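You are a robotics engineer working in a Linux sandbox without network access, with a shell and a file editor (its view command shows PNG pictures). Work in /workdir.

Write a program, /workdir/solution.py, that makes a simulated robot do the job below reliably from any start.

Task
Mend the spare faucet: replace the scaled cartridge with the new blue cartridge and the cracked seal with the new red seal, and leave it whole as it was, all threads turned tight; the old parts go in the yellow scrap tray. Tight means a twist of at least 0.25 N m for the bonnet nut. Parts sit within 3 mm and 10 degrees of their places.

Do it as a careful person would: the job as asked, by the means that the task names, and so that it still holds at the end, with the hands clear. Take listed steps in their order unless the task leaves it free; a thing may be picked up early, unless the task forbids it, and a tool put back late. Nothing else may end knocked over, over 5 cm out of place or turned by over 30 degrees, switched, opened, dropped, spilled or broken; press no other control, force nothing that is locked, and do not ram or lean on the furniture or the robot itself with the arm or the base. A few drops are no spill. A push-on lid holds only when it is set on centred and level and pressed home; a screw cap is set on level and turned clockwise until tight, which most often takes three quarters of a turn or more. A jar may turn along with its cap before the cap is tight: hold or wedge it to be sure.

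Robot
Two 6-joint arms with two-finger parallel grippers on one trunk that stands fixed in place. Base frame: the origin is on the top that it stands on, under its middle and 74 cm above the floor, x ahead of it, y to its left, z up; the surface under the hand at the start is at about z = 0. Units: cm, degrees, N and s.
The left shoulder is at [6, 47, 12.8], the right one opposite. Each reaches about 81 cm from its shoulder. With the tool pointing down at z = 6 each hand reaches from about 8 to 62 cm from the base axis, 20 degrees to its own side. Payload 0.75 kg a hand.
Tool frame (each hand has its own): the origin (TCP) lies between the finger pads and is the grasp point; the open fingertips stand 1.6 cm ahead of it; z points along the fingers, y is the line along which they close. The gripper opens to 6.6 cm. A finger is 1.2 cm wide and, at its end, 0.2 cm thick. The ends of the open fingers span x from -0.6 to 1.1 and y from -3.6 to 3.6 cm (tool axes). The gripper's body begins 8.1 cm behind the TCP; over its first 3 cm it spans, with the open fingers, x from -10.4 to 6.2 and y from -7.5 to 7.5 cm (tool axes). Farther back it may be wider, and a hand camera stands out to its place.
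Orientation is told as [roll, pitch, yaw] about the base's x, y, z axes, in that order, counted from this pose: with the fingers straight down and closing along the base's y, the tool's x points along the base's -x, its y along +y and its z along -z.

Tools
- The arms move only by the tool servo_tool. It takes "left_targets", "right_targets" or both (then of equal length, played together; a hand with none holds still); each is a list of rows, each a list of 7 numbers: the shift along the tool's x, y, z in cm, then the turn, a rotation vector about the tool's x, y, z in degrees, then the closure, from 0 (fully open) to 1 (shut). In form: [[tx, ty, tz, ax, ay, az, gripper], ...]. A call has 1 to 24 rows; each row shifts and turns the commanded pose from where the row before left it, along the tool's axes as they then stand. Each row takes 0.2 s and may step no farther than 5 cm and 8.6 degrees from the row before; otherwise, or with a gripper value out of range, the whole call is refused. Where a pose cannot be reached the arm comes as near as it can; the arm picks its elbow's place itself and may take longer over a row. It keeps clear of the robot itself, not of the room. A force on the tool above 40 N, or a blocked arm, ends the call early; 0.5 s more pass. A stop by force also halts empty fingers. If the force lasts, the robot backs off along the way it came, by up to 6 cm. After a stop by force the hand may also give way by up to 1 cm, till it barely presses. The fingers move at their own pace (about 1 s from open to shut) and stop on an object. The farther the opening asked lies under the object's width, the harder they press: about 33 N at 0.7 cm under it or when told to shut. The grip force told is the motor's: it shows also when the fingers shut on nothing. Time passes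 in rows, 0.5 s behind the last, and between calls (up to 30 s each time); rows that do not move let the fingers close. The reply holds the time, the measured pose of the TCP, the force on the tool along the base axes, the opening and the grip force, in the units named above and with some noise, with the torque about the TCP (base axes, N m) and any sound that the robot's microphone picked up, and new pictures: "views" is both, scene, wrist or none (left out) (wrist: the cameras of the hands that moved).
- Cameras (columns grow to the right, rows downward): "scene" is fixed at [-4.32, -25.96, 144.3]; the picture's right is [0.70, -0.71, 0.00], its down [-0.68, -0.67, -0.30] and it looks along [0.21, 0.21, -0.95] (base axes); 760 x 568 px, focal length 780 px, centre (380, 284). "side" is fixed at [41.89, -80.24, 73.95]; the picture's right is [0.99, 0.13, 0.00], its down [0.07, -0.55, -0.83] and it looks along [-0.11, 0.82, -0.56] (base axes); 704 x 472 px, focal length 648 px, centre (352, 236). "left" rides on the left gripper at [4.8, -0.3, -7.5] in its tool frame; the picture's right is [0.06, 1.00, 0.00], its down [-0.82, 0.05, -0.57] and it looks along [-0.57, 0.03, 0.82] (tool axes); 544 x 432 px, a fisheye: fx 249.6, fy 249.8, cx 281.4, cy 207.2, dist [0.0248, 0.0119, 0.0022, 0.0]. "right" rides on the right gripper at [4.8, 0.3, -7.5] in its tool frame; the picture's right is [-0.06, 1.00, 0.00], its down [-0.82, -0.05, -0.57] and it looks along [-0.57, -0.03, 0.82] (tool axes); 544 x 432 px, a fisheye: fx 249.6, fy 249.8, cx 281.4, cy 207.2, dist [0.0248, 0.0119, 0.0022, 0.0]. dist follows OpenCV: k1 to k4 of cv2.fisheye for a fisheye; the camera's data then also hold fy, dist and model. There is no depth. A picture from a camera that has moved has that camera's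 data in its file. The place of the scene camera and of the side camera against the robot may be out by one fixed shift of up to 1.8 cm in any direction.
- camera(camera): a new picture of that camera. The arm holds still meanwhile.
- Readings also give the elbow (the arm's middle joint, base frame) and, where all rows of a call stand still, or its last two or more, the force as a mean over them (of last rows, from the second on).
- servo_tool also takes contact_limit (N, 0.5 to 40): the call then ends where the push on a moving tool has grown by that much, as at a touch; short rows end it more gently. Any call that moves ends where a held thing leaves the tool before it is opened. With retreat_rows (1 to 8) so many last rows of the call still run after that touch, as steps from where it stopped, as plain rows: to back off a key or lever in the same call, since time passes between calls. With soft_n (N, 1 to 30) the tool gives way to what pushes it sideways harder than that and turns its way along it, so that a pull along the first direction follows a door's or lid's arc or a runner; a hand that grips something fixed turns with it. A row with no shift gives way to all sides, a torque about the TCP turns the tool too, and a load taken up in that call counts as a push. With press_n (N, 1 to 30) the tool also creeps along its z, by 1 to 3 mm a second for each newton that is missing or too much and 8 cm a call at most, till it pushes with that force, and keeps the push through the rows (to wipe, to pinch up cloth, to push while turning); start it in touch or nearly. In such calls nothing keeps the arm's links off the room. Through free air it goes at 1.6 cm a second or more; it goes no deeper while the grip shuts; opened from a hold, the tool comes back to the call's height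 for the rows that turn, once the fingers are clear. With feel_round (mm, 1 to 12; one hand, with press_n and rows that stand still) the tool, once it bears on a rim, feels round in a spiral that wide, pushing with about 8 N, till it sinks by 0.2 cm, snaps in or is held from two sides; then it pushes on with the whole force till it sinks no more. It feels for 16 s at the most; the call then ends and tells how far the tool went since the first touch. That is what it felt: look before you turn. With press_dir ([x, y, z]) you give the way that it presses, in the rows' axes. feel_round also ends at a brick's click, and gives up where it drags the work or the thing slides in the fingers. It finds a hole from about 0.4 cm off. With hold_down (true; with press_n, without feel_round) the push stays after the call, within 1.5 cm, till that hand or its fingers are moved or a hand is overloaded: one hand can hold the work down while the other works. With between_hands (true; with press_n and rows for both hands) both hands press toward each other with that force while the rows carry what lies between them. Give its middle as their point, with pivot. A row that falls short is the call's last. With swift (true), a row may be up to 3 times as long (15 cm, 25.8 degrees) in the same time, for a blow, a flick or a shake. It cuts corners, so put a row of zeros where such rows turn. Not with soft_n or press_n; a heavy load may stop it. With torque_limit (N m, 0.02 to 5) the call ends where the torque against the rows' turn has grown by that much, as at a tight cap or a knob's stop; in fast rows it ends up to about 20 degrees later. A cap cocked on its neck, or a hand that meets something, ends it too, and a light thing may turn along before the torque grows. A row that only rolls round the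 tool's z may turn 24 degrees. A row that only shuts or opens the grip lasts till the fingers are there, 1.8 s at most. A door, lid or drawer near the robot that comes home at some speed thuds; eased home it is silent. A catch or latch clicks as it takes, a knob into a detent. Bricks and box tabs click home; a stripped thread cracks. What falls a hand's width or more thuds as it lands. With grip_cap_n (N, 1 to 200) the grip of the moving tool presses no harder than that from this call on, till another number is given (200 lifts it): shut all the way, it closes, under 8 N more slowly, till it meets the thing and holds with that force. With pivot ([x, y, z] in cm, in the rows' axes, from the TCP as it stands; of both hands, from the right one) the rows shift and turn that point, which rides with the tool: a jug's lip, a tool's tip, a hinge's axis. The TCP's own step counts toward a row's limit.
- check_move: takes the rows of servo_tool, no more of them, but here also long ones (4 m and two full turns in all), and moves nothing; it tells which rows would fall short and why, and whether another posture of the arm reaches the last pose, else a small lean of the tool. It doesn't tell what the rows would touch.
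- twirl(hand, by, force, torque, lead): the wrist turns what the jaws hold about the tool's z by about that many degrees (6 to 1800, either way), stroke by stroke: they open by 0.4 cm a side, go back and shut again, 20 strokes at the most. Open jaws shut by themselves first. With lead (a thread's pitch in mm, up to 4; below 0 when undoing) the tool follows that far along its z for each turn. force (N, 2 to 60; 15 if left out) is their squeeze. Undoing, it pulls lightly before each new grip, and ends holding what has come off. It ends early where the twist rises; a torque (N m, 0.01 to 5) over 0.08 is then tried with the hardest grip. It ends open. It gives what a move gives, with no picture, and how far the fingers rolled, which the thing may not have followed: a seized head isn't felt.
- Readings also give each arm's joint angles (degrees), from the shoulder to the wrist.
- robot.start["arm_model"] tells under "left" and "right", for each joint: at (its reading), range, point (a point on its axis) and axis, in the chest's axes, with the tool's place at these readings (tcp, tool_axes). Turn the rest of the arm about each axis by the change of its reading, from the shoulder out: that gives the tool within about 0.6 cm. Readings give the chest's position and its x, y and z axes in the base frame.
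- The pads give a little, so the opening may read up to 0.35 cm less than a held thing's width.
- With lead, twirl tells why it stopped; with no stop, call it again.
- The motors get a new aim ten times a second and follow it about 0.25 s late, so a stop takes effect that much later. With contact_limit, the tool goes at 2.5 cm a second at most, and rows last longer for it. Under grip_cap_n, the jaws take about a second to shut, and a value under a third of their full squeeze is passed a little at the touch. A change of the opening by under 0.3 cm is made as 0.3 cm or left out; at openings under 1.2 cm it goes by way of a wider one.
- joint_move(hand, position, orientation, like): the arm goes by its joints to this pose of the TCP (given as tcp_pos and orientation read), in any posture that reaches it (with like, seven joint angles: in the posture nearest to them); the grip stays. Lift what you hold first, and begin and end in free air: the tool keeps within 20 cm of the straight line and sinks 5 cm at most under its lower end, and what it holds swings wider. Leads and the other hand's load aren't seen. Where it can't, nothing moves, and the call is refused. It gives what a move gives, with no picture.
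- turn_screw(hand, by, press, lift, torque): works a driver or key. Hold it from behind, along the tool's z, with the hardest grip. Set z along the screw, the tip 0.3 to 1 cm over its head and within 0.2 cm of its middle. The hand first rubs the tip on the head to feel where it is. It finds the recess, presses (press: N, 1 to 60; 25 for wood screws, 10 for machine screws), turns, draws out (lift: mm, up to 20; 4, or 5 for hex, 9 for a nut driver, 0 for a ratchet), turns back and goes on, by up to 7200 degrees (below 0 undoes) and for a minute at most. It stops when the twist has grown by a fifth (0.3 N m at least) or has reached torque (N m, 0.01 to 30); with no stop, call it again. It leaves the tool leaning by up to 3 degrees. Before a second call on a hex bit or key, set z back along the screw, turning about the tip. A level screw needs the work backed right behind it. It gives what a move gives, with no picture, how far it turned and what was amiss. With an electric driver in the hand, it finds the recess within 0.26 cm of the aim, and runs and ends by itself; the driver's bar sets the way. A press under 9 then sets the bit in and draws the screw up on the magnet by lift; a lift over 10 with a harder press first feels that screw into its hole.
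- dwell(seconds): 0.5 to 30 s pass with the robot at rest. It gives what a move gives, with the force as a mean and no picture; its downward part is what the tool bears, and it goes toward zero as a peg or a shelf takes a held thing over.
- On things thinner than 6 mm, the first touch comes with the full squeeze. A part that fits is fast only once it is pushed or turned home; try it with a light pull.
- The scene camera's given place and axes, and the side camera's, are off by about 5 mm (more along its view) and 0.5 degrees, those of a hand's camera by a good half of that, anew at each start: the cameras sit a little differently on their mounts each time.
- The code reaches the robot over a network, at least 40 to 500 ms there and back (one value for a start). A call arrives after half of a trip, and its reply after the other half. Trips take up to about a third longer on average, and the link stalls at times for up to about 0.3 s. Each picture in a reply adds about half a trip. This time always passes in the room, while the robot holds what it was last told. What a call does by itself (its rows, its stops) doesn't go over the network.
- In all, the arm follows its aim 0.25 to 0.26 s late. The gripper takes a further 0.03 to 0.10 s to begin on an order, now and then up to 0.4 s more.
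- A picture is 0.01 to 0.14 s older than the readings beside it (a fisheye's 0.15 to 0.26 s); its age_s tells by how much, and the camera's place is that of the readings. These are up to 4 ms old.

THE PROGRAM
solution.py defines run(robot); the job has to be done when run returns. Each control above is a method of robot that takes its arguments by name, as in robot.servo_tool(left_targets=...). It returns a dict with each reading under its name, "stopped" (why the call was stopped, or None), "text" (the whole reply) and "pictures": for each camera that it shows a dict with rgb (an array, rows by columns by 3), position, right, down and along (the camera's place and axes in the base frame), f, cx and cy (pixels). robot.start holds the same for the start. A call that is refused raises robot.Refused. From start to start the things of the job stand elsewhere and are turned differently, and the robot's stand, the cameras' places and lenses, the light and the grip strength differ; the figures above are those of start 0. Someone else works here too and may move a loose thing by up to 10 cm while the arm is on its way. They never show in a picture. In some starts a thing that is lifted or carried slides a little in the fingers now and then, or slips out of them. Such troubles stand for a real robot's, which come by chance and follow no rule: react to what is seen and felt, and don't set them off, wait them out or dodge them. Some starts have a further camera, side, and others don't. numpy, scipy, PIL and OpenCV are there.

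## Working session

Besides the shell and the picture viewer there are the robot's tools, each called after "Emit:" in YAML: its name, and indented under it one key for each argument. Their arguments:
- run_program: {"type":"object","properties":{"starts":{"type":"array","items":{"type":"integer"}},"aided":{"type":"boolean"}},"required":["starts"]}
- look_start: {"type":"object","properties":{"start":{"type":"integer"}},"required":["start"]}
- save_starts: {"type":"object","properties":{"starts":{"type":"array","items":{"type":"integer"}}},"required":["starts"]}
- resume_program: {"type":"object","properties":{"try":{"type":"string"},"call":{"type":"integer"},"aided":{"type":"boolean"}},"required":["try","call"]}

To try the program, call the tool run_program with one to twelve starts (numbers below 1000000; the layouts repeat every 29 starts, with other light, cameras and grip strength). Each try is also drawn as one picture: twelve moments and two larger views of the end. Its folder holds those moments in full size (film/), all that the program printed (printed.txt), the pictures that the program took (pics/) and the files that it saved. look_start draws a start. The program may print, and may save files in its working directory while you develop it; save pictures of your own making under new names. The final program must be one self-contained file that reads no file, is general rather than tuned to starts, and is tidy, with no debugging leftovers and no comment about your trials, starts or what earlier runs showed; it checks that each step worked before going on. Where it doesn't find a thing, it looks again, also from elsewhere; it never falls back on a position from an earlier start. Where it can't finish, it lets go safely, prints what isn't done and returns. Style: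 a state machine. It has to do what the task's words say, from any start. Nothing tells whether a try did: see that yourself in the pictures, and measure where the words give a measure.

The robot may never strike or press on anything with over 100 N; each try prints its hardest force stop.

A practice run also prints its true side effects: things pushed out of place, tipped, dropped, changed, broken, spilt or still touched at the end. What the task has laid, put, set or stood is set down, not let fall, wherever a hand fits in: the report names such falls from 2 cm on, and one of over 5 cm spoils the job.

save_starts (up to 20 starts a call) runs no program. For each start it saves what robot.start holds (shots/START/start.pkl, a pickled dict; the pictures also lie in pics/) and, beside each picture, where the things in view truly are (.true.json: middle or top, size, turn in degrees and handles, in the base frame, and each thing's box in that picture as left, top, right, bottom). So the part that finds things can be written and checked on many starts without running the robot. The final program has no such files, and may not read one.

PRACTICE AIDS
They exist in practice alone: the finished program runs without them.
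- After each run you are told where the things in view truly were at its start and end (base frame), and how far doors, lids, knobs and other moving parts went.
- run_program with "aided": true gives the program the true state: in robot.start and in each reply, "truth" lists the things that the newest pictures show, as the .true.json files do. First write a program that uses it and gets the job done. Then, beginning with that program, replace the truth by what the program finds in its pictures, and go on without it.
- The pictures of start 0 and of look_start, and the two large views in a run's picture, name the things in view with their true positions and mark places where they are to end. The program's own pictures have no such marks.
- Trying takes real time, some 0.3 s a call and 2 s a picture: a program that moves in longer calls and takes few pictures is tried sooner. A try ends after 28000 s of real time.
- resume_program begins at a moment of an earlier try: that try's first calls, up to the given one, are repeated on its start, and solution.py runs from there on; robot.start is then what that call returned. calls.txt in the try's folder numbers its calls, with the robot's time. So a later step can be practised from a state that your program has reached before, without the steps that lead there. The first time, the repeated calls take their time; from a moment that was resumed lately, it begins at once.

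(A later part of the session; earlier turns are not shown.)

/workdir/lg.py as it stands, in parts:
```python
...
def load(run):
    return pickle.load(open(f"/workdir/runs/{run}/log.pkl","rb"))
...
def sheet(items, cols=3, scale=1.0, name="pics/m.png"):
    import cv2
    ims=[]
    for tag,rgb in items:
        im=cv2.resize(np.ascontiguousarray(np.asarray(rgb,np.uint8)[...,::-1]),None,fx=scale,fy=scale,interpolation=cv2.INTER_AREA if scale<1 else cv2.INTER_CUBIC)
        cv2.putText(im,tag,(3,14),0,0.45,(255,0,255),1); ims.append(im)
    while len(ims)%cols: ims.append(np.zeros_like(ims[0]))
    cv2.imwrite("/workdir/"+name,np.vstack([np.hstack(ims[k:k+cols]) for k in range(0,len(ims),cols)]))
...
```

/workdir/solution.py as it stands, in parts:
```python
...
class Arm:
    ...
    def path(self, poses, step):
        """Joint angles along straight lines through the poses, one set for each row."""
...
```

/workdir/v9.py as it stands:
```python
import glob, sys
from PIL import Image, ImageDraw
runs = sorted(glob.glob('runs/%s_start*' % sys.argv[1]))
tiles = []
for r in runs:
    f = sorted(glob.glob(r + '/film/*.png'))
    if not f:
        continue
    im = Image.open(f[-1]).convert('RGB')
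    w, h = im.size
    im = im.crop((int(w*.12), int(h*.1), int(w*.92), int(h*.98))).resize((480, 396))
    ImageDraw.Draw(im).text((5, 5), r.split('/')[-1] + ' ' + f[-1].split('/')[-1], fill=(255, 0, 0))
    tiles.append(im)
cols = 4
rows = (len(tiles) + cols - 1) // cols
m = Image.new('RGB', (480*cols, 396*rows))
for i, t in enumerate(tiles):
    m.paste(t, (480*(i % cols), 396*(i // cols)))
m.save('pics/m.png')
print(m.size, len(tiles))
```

```bash
cd /workdir && python3 v9.py 029 && cp pics/m.png pics/ends_029.png && python3 - <<'EOF'
import glob, os, json, cv2, numpy as np
from lg import sheet
# for each try: the last hand picture in which red shows near the middle (the look at the seal before the nut goes over it)
items=[]
for r in sorted(glob.glob('runs/029_start*')):
    fs=sorted(glob.glob(r+'/pics/*_right.png'),key=lambda f:int(os.path.basename(f).split('_')[0]))
    best=None
    for f in fs:
        j=json.load(open(f[:-4]+'.json')); 
        im=cv2.imread(f).astype(float); b,g,rr=cv2.split(im)
        red=((rr-g-np.abs(g-b))/(rr+30)>0.3)[40:220,190:370]
        blue=((b-np.maximum(rr,.5*(rr+g)))/(b+30)>0.15)[40:220,190:370]
        if red.sum()>150 and blue.sum()>10: best=f
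    if best: items.append((r[-3:]+' '+os.path.basename(best),cv2.imread(best)[20:260,140:420,::-1]))
    else: print('none',r)
sheet(items,4,1.5,'pics/seals_029.png')
EOF
grep -h "== tight" runs/02[0-3]*/dbg.txt runs/01[6-9]*/dbg.txt 2>/dev/null | awk '{print $NF}' | sort -n | tr '\n' ' '; echo; grep -h "== stop" runs/02[0-3]*/dbg.txt runs/01[6-9]*/dbg.txt 2>/dev/null | awk '{print $NF}' | sort -n | tr '\n' ' '; md5sum solution.py old/final_029.py
```

```text
(1920, 1188) 12
-0.31 -0.23 -0.18 -0.18 -0.16 -0.15 -0.15 -0.14 -0.14 -0.12 -0.12 -0.12 -0.11 -0.1 -0.1 -0.09 -0.09 -0.09 -0.08 -0.07 -0.07 -0.07 -0.07 -0.07 -0.06 -0.06 -0.06 -0.06 -0.06 -0.06 -0.05 -0.05 -0.04 -0.04 -0.04 -0.04 -0.04 -0.03 -0.03 -0.03 -0.02 -0.02 -0.02 -0.01 -0.01 -0.01 -0.01 0.0 0.0 0.01 0.01 0.01 0.01 0.01 0.02 0.02 0.02 0.03 0.03 0.08 
-0.61 -0.6 -0.57 -0.57 -0.56 -0.55 -0.54 -0.54 -0.54 -0.53 -0.53 -0.52 -0.52 -0.51 -0.51 -0.51 -0.51 -0.51 -0.5 -0.5 -0.5 -0.48 -0.48 -0.47 -0.46 -0.46 -0.46 -0.46 -0.45 -0.45 -0.45 -0.44 -0.43 -0.43 -0.42 -0.42 -0.4 -0.39 -0.39 -0.38 -0.37 -0.35 -0.34 -0.34 -0.34 -0.33 -0.33 -0.33 -0.32 -0.32 -0.31 -0.31 -0.3 -0.3 -0.29 -0.28 -0.27 -0.21 -0.2 -0.11 b0c3e0814bc4dc891c5b1a4c5a1845fb  solution.py
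b0c3e0814bc4dc891c5b1a4c5a1845fb  old/final_029.py
```

View /workdir/pics/ends_029.png

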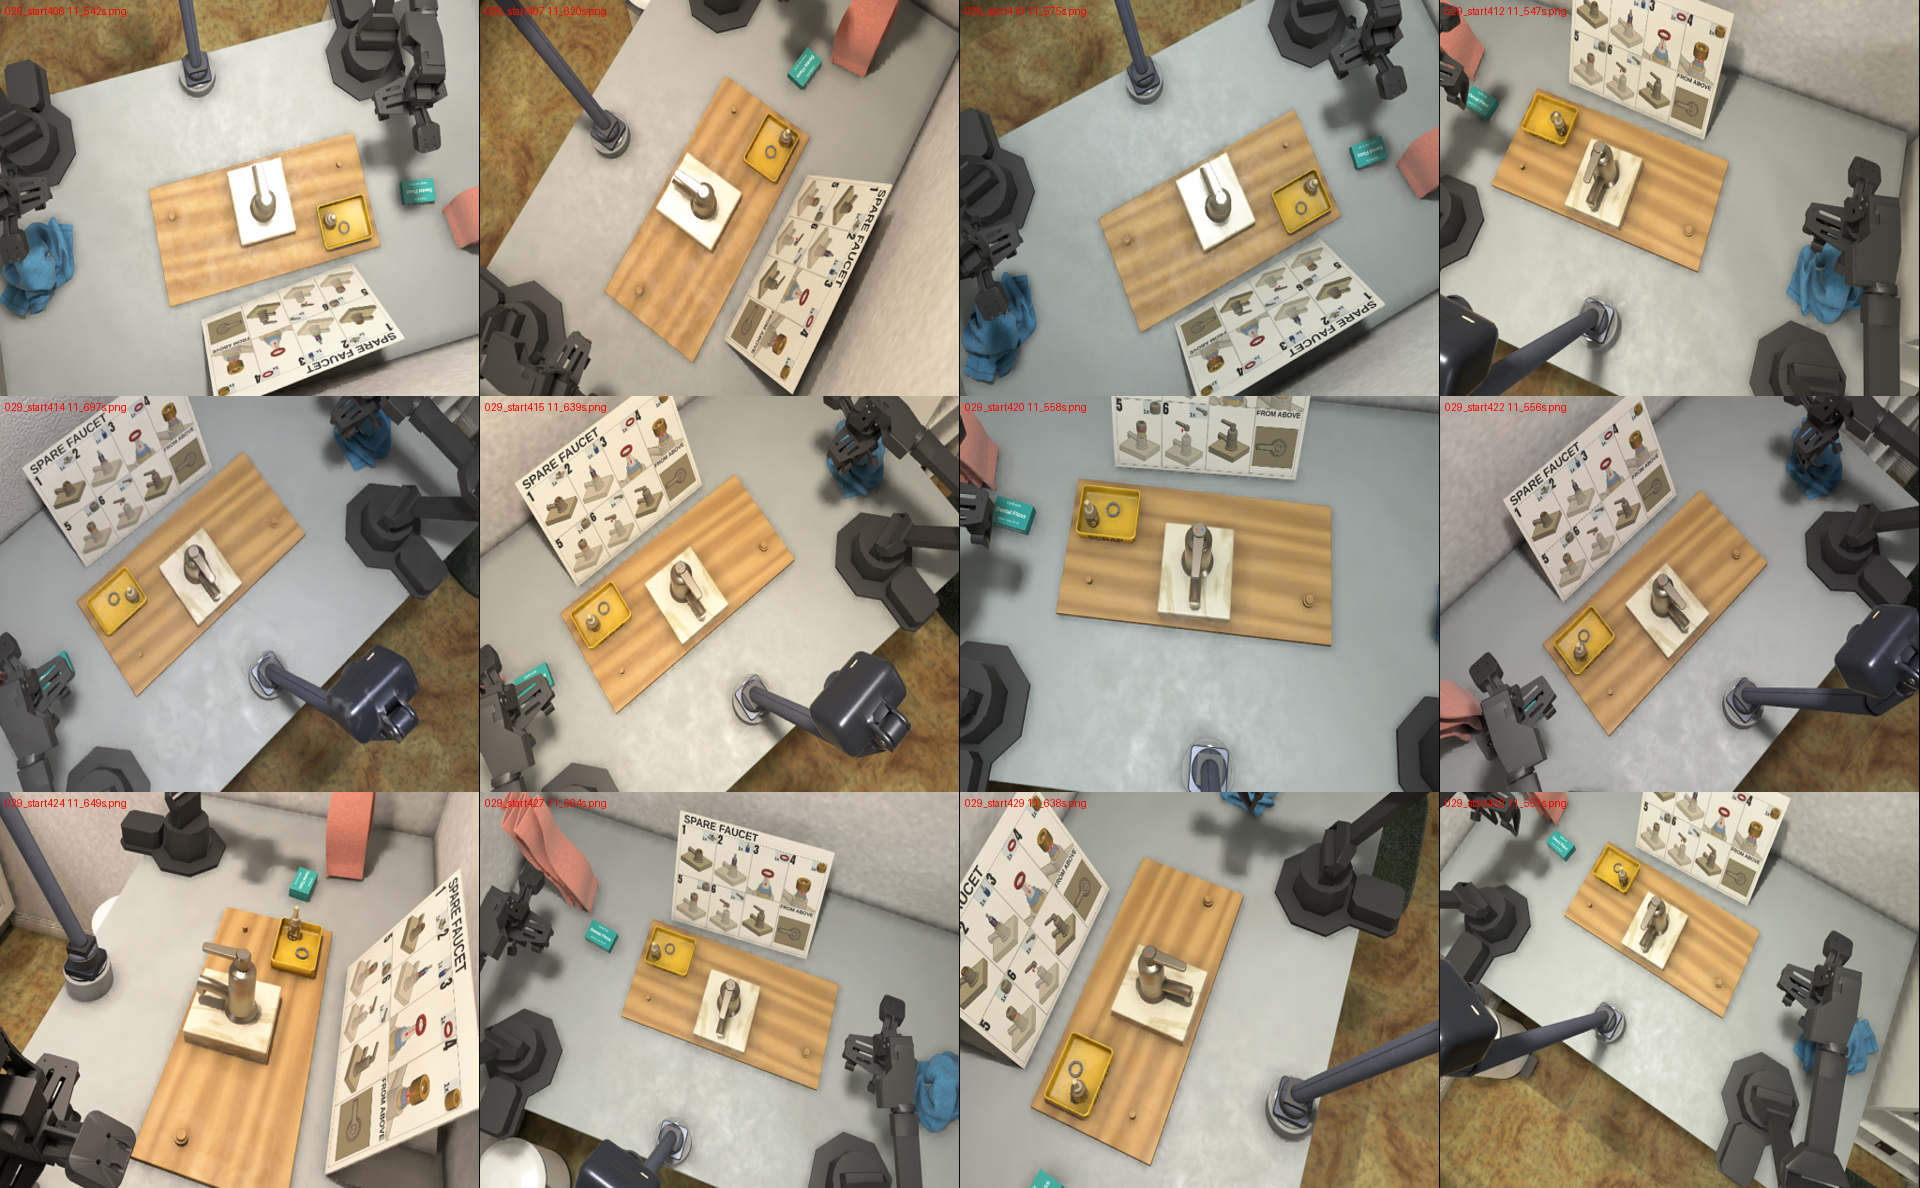

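View /workdir/pics/seals_029.png

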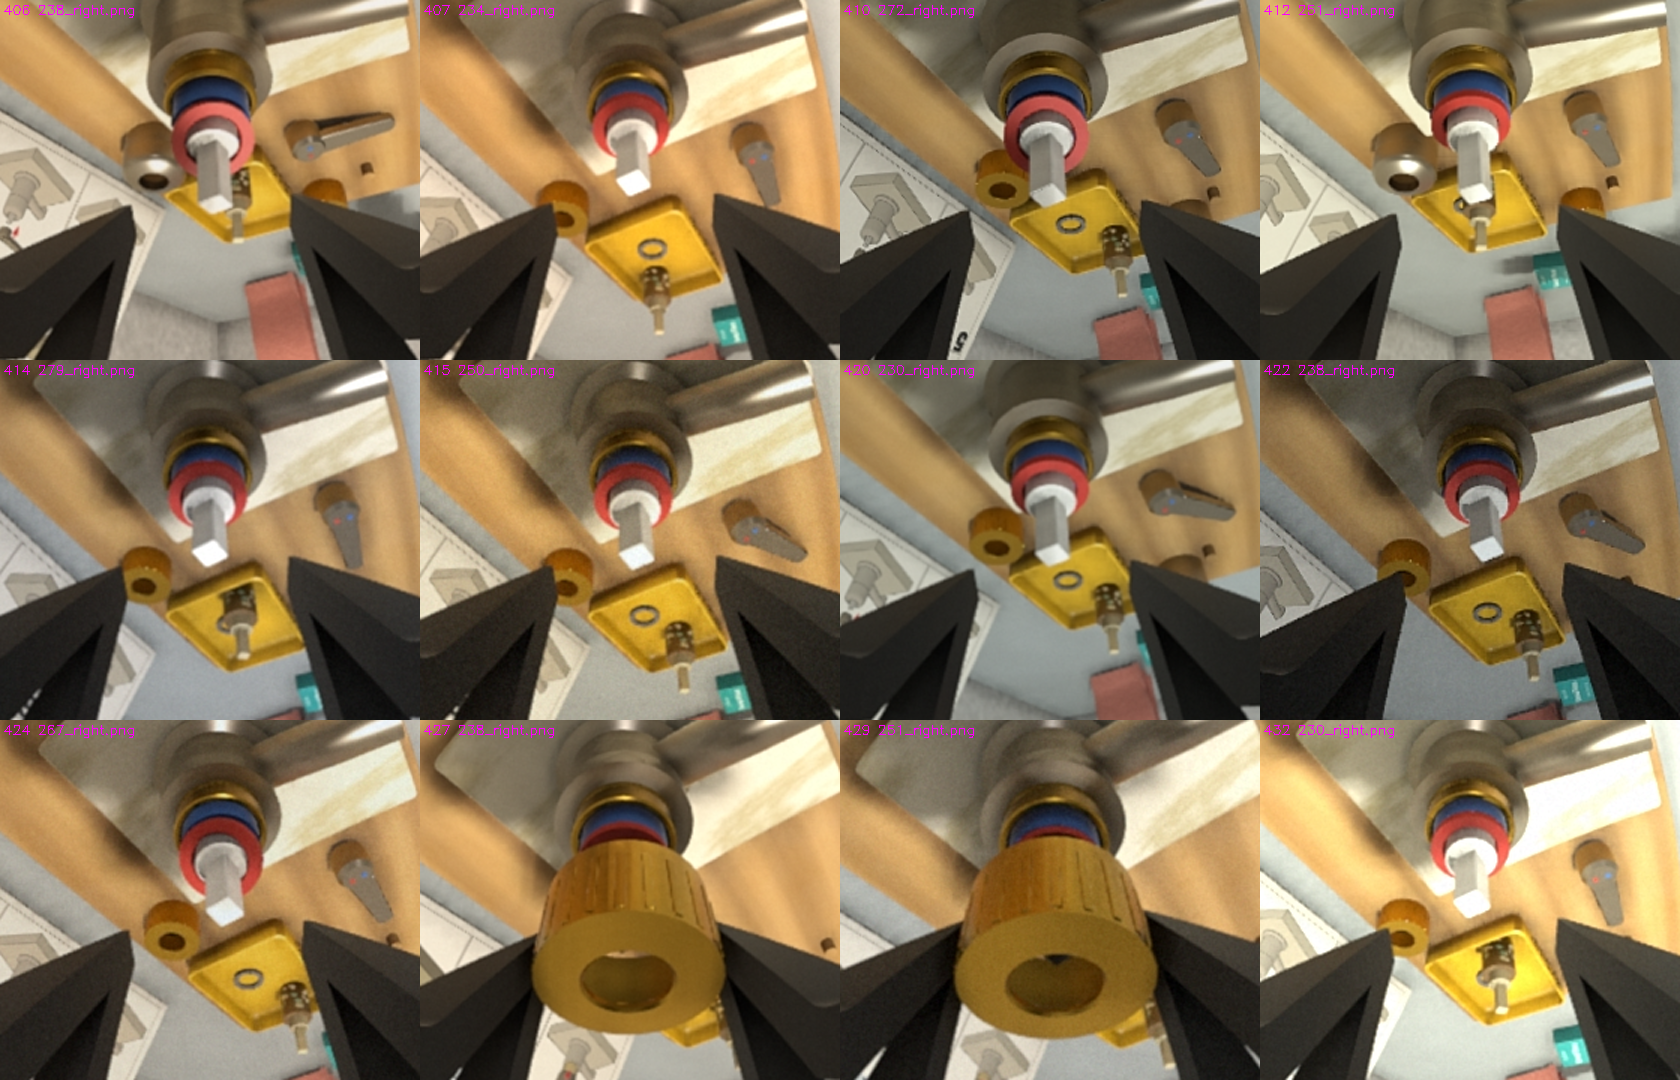

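```bash
cd /workdir && grep -n "def roll" -A16 src/d_arm.py; for r in runs/022_start348 runs/022_start362 runs/022_start375; do grep -B3 -E "== (stop|tight)" $r/dbg.txt | grep -E "TEXT|==" | cut -c1-330; done; python3 - <<'EOF'
import glob, pickle, re, collections
kinds=collections.Counter(); nums=[]
for f in sorted(glob.glob('runs/01[6-9]*/log.pkl')+glob.glob('runs/02[0-3]*/log.pkl')):
    try: st,log=pickle.load(open(f,'rb'))
    except Exception: continue
    for e in log:
        if e[0]=='call' and e[3].get('torque_limit')==0.33:
            s=str(e[4]['stopped']); kinds[re.sub(r'-?\d+(\.\d+)?','#',s)[:200]]+=1; nums.append(s)
print(kinds); print(nums[:4])
EOF
```

```text
61:    def rolled(self):
62-        """The wrist's roll, counted anticlockwise from above."""
63-        return self.sign * np.degrees(self.q[5])
64-
65-    def twist(self, pose):
66-        """About how far the wrist is rolled in a pose."""
67-        return wrap(pose.yaw - self.outward(pose.back(20).p))
68-
69-    def posture(self, pose):
70-        """Joint angles for a pose, with the elbow up and the wrist bent down, and by how much they miss it."""
71-        q = self.kin.home.copy()
72-        q[0] = self.kin.axes[0, 2] * np.radians(self.outward(pose.back(20).p) + self.frame.yaw)
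73-        q[5] = self.sign * np.radians(self.twist(pose))
74-        return self.solve(pose, q)
75-
76-    def reaches(self, pose, spare=4):
77-        """Tells whether the arm takes the pose with so many degrees to spare in each joint."""
--
271:    def roll(self, angle, rows=1, look=False, **options):
272-        """Rolls the wrist to an angle; tells whether it got there."""
273-        turn = self.rolled() - angle
274-        rows = max(rows, int(abs(turn) / 23.9) + 1)
275-        shown = {"views": "wrist"} if look else {}
276-        return self.send([[0, 0, 0, 0, 0, turn / rows, self.closure]] * rows + self.still(2 * look), **options, **shown)
277-
278-    # ---- seeing
279-
280-    def look(self, picture=None):
281-        """A view posed in the work frame, whose landmarks have renewed the arm's error and the faucet's place."""
282-        if picture is None:
283-            reply = self.robot.camera(camera=self.side)
284-            logged_picture(self, reply)  # DEV
285-            picture = reply["pictures"][self.side]
286-        view = View(picture)
287-        given = read_pose(self.reply, self.side).inverse() @ view.pose
== regripped t 450.8 #268 l [ 0.01 -0.04 12.84] h54 l0 w 4.3 F [-1.7, 3.6, 1.0] 0.02
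   TEXT #269 ['stopped in row 14 (left hand): the torque grew by the amount asked; the commanded pose is now the measured one']
== stop t 454.3 #269 l [ 0.   -0.02 12.81] h-54 l0 w 4.3 F [-2.7, 4.9, 0.3] -0.51
== regripped t 459.0 #272 l [ 0.02  0.   12.74] h-50 l0 w 4.3 F [-3.3, 3.8, 0.5] -0.05
   TEXT #273 ['stopped in row 4 (left hand): the torque grew by the amount asked; the commanded pose is now the measured one']
== tight t 460.5 #273 l [ 0.02  0.   12.73] h-52 l0 w 4.3 F [-4.1, 3.3, 0.2] -0.03
== regripped t 450.6 #271 l [-0.03  0.11 12.56] h47 l0 w 4.32 F [3.4, -5.4, -0.3] 0.0
   TEXT #272 ['stopped in row 13 (left hand): the torque grew by the amount asked; the commanded pose is now the measured one']
== stop t 453.9 #272 l [-0.02  0.1  12.56] h-50 l0 w 4.32 F [2.0, -2.2, 1.2] -0.5
== regripped t 458.3 #275 l [ 0.04  0.18 12.55] h-57 l0 w 4.38 F [-1.4, 1.9, 0.2] 0.05
   TEXT #276 ['stopped in row 4 (left hand): the torque grew by the amount asked; the commanded pose is now the measured one']
== tight t 459.7 #276 l [ 0.04  0.19 12.55] h-57 l0 w 4.38 F [2.9, -5.9, 2.4] 0.03
== regripped t 422.7 #263 l [ 0.03 -0.09 12.47] h37 l0 w 4.29 F [-1.4, 3.4, 0.1] 0.0
   TEXT #264 ['stopped in row 14 (left hand): the torque grew by the amount asked; the commanded pose is now the measured one']
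== stop t 426.0 #264 l [ 0.07 -0.07 12.42] h-68 l0 w 4.29 F [-5.2, 13.8, -7.4] -0.52
== regripped t 431.7 #269 l [ 0.07  0.13 12.43] h-66 l0 w 4.29 F [6.1, -9.2, 0.5] -0.07
   TEXT #270 ['stopped in row 4 (left hand): the torque grew by the amount asked; the commanded pose is now the measured one']
== tight t 433.0 #270 l [ 0.07  0.14 12.43] h-67 l1 w 4.29 F [-7.2, 13.8, -1.6] -0.16
Counter({'stopped in row # (left hand): the torque grew by the amount asked; the commanded pose is now the measured one': 48, 'stopped in row # (right hand): the torque grew by the amount asked; the commanded pose is now the measured one': 8})
['stopped in row 4 (right hand): the torque grew by the amount asked; the commanded pose is now the measured one', 'stopped in row 4 (left hand): the torque grew by the amount asked; the commanded pose is now the measured one', 'stopped in row 4 (left hand): the torque grew by the amount asked; the commanded pose is now the measured one', 'stopped in row 4 (left hand): the torque grew by the amount asked; the commanded pose is now the measured one']
```

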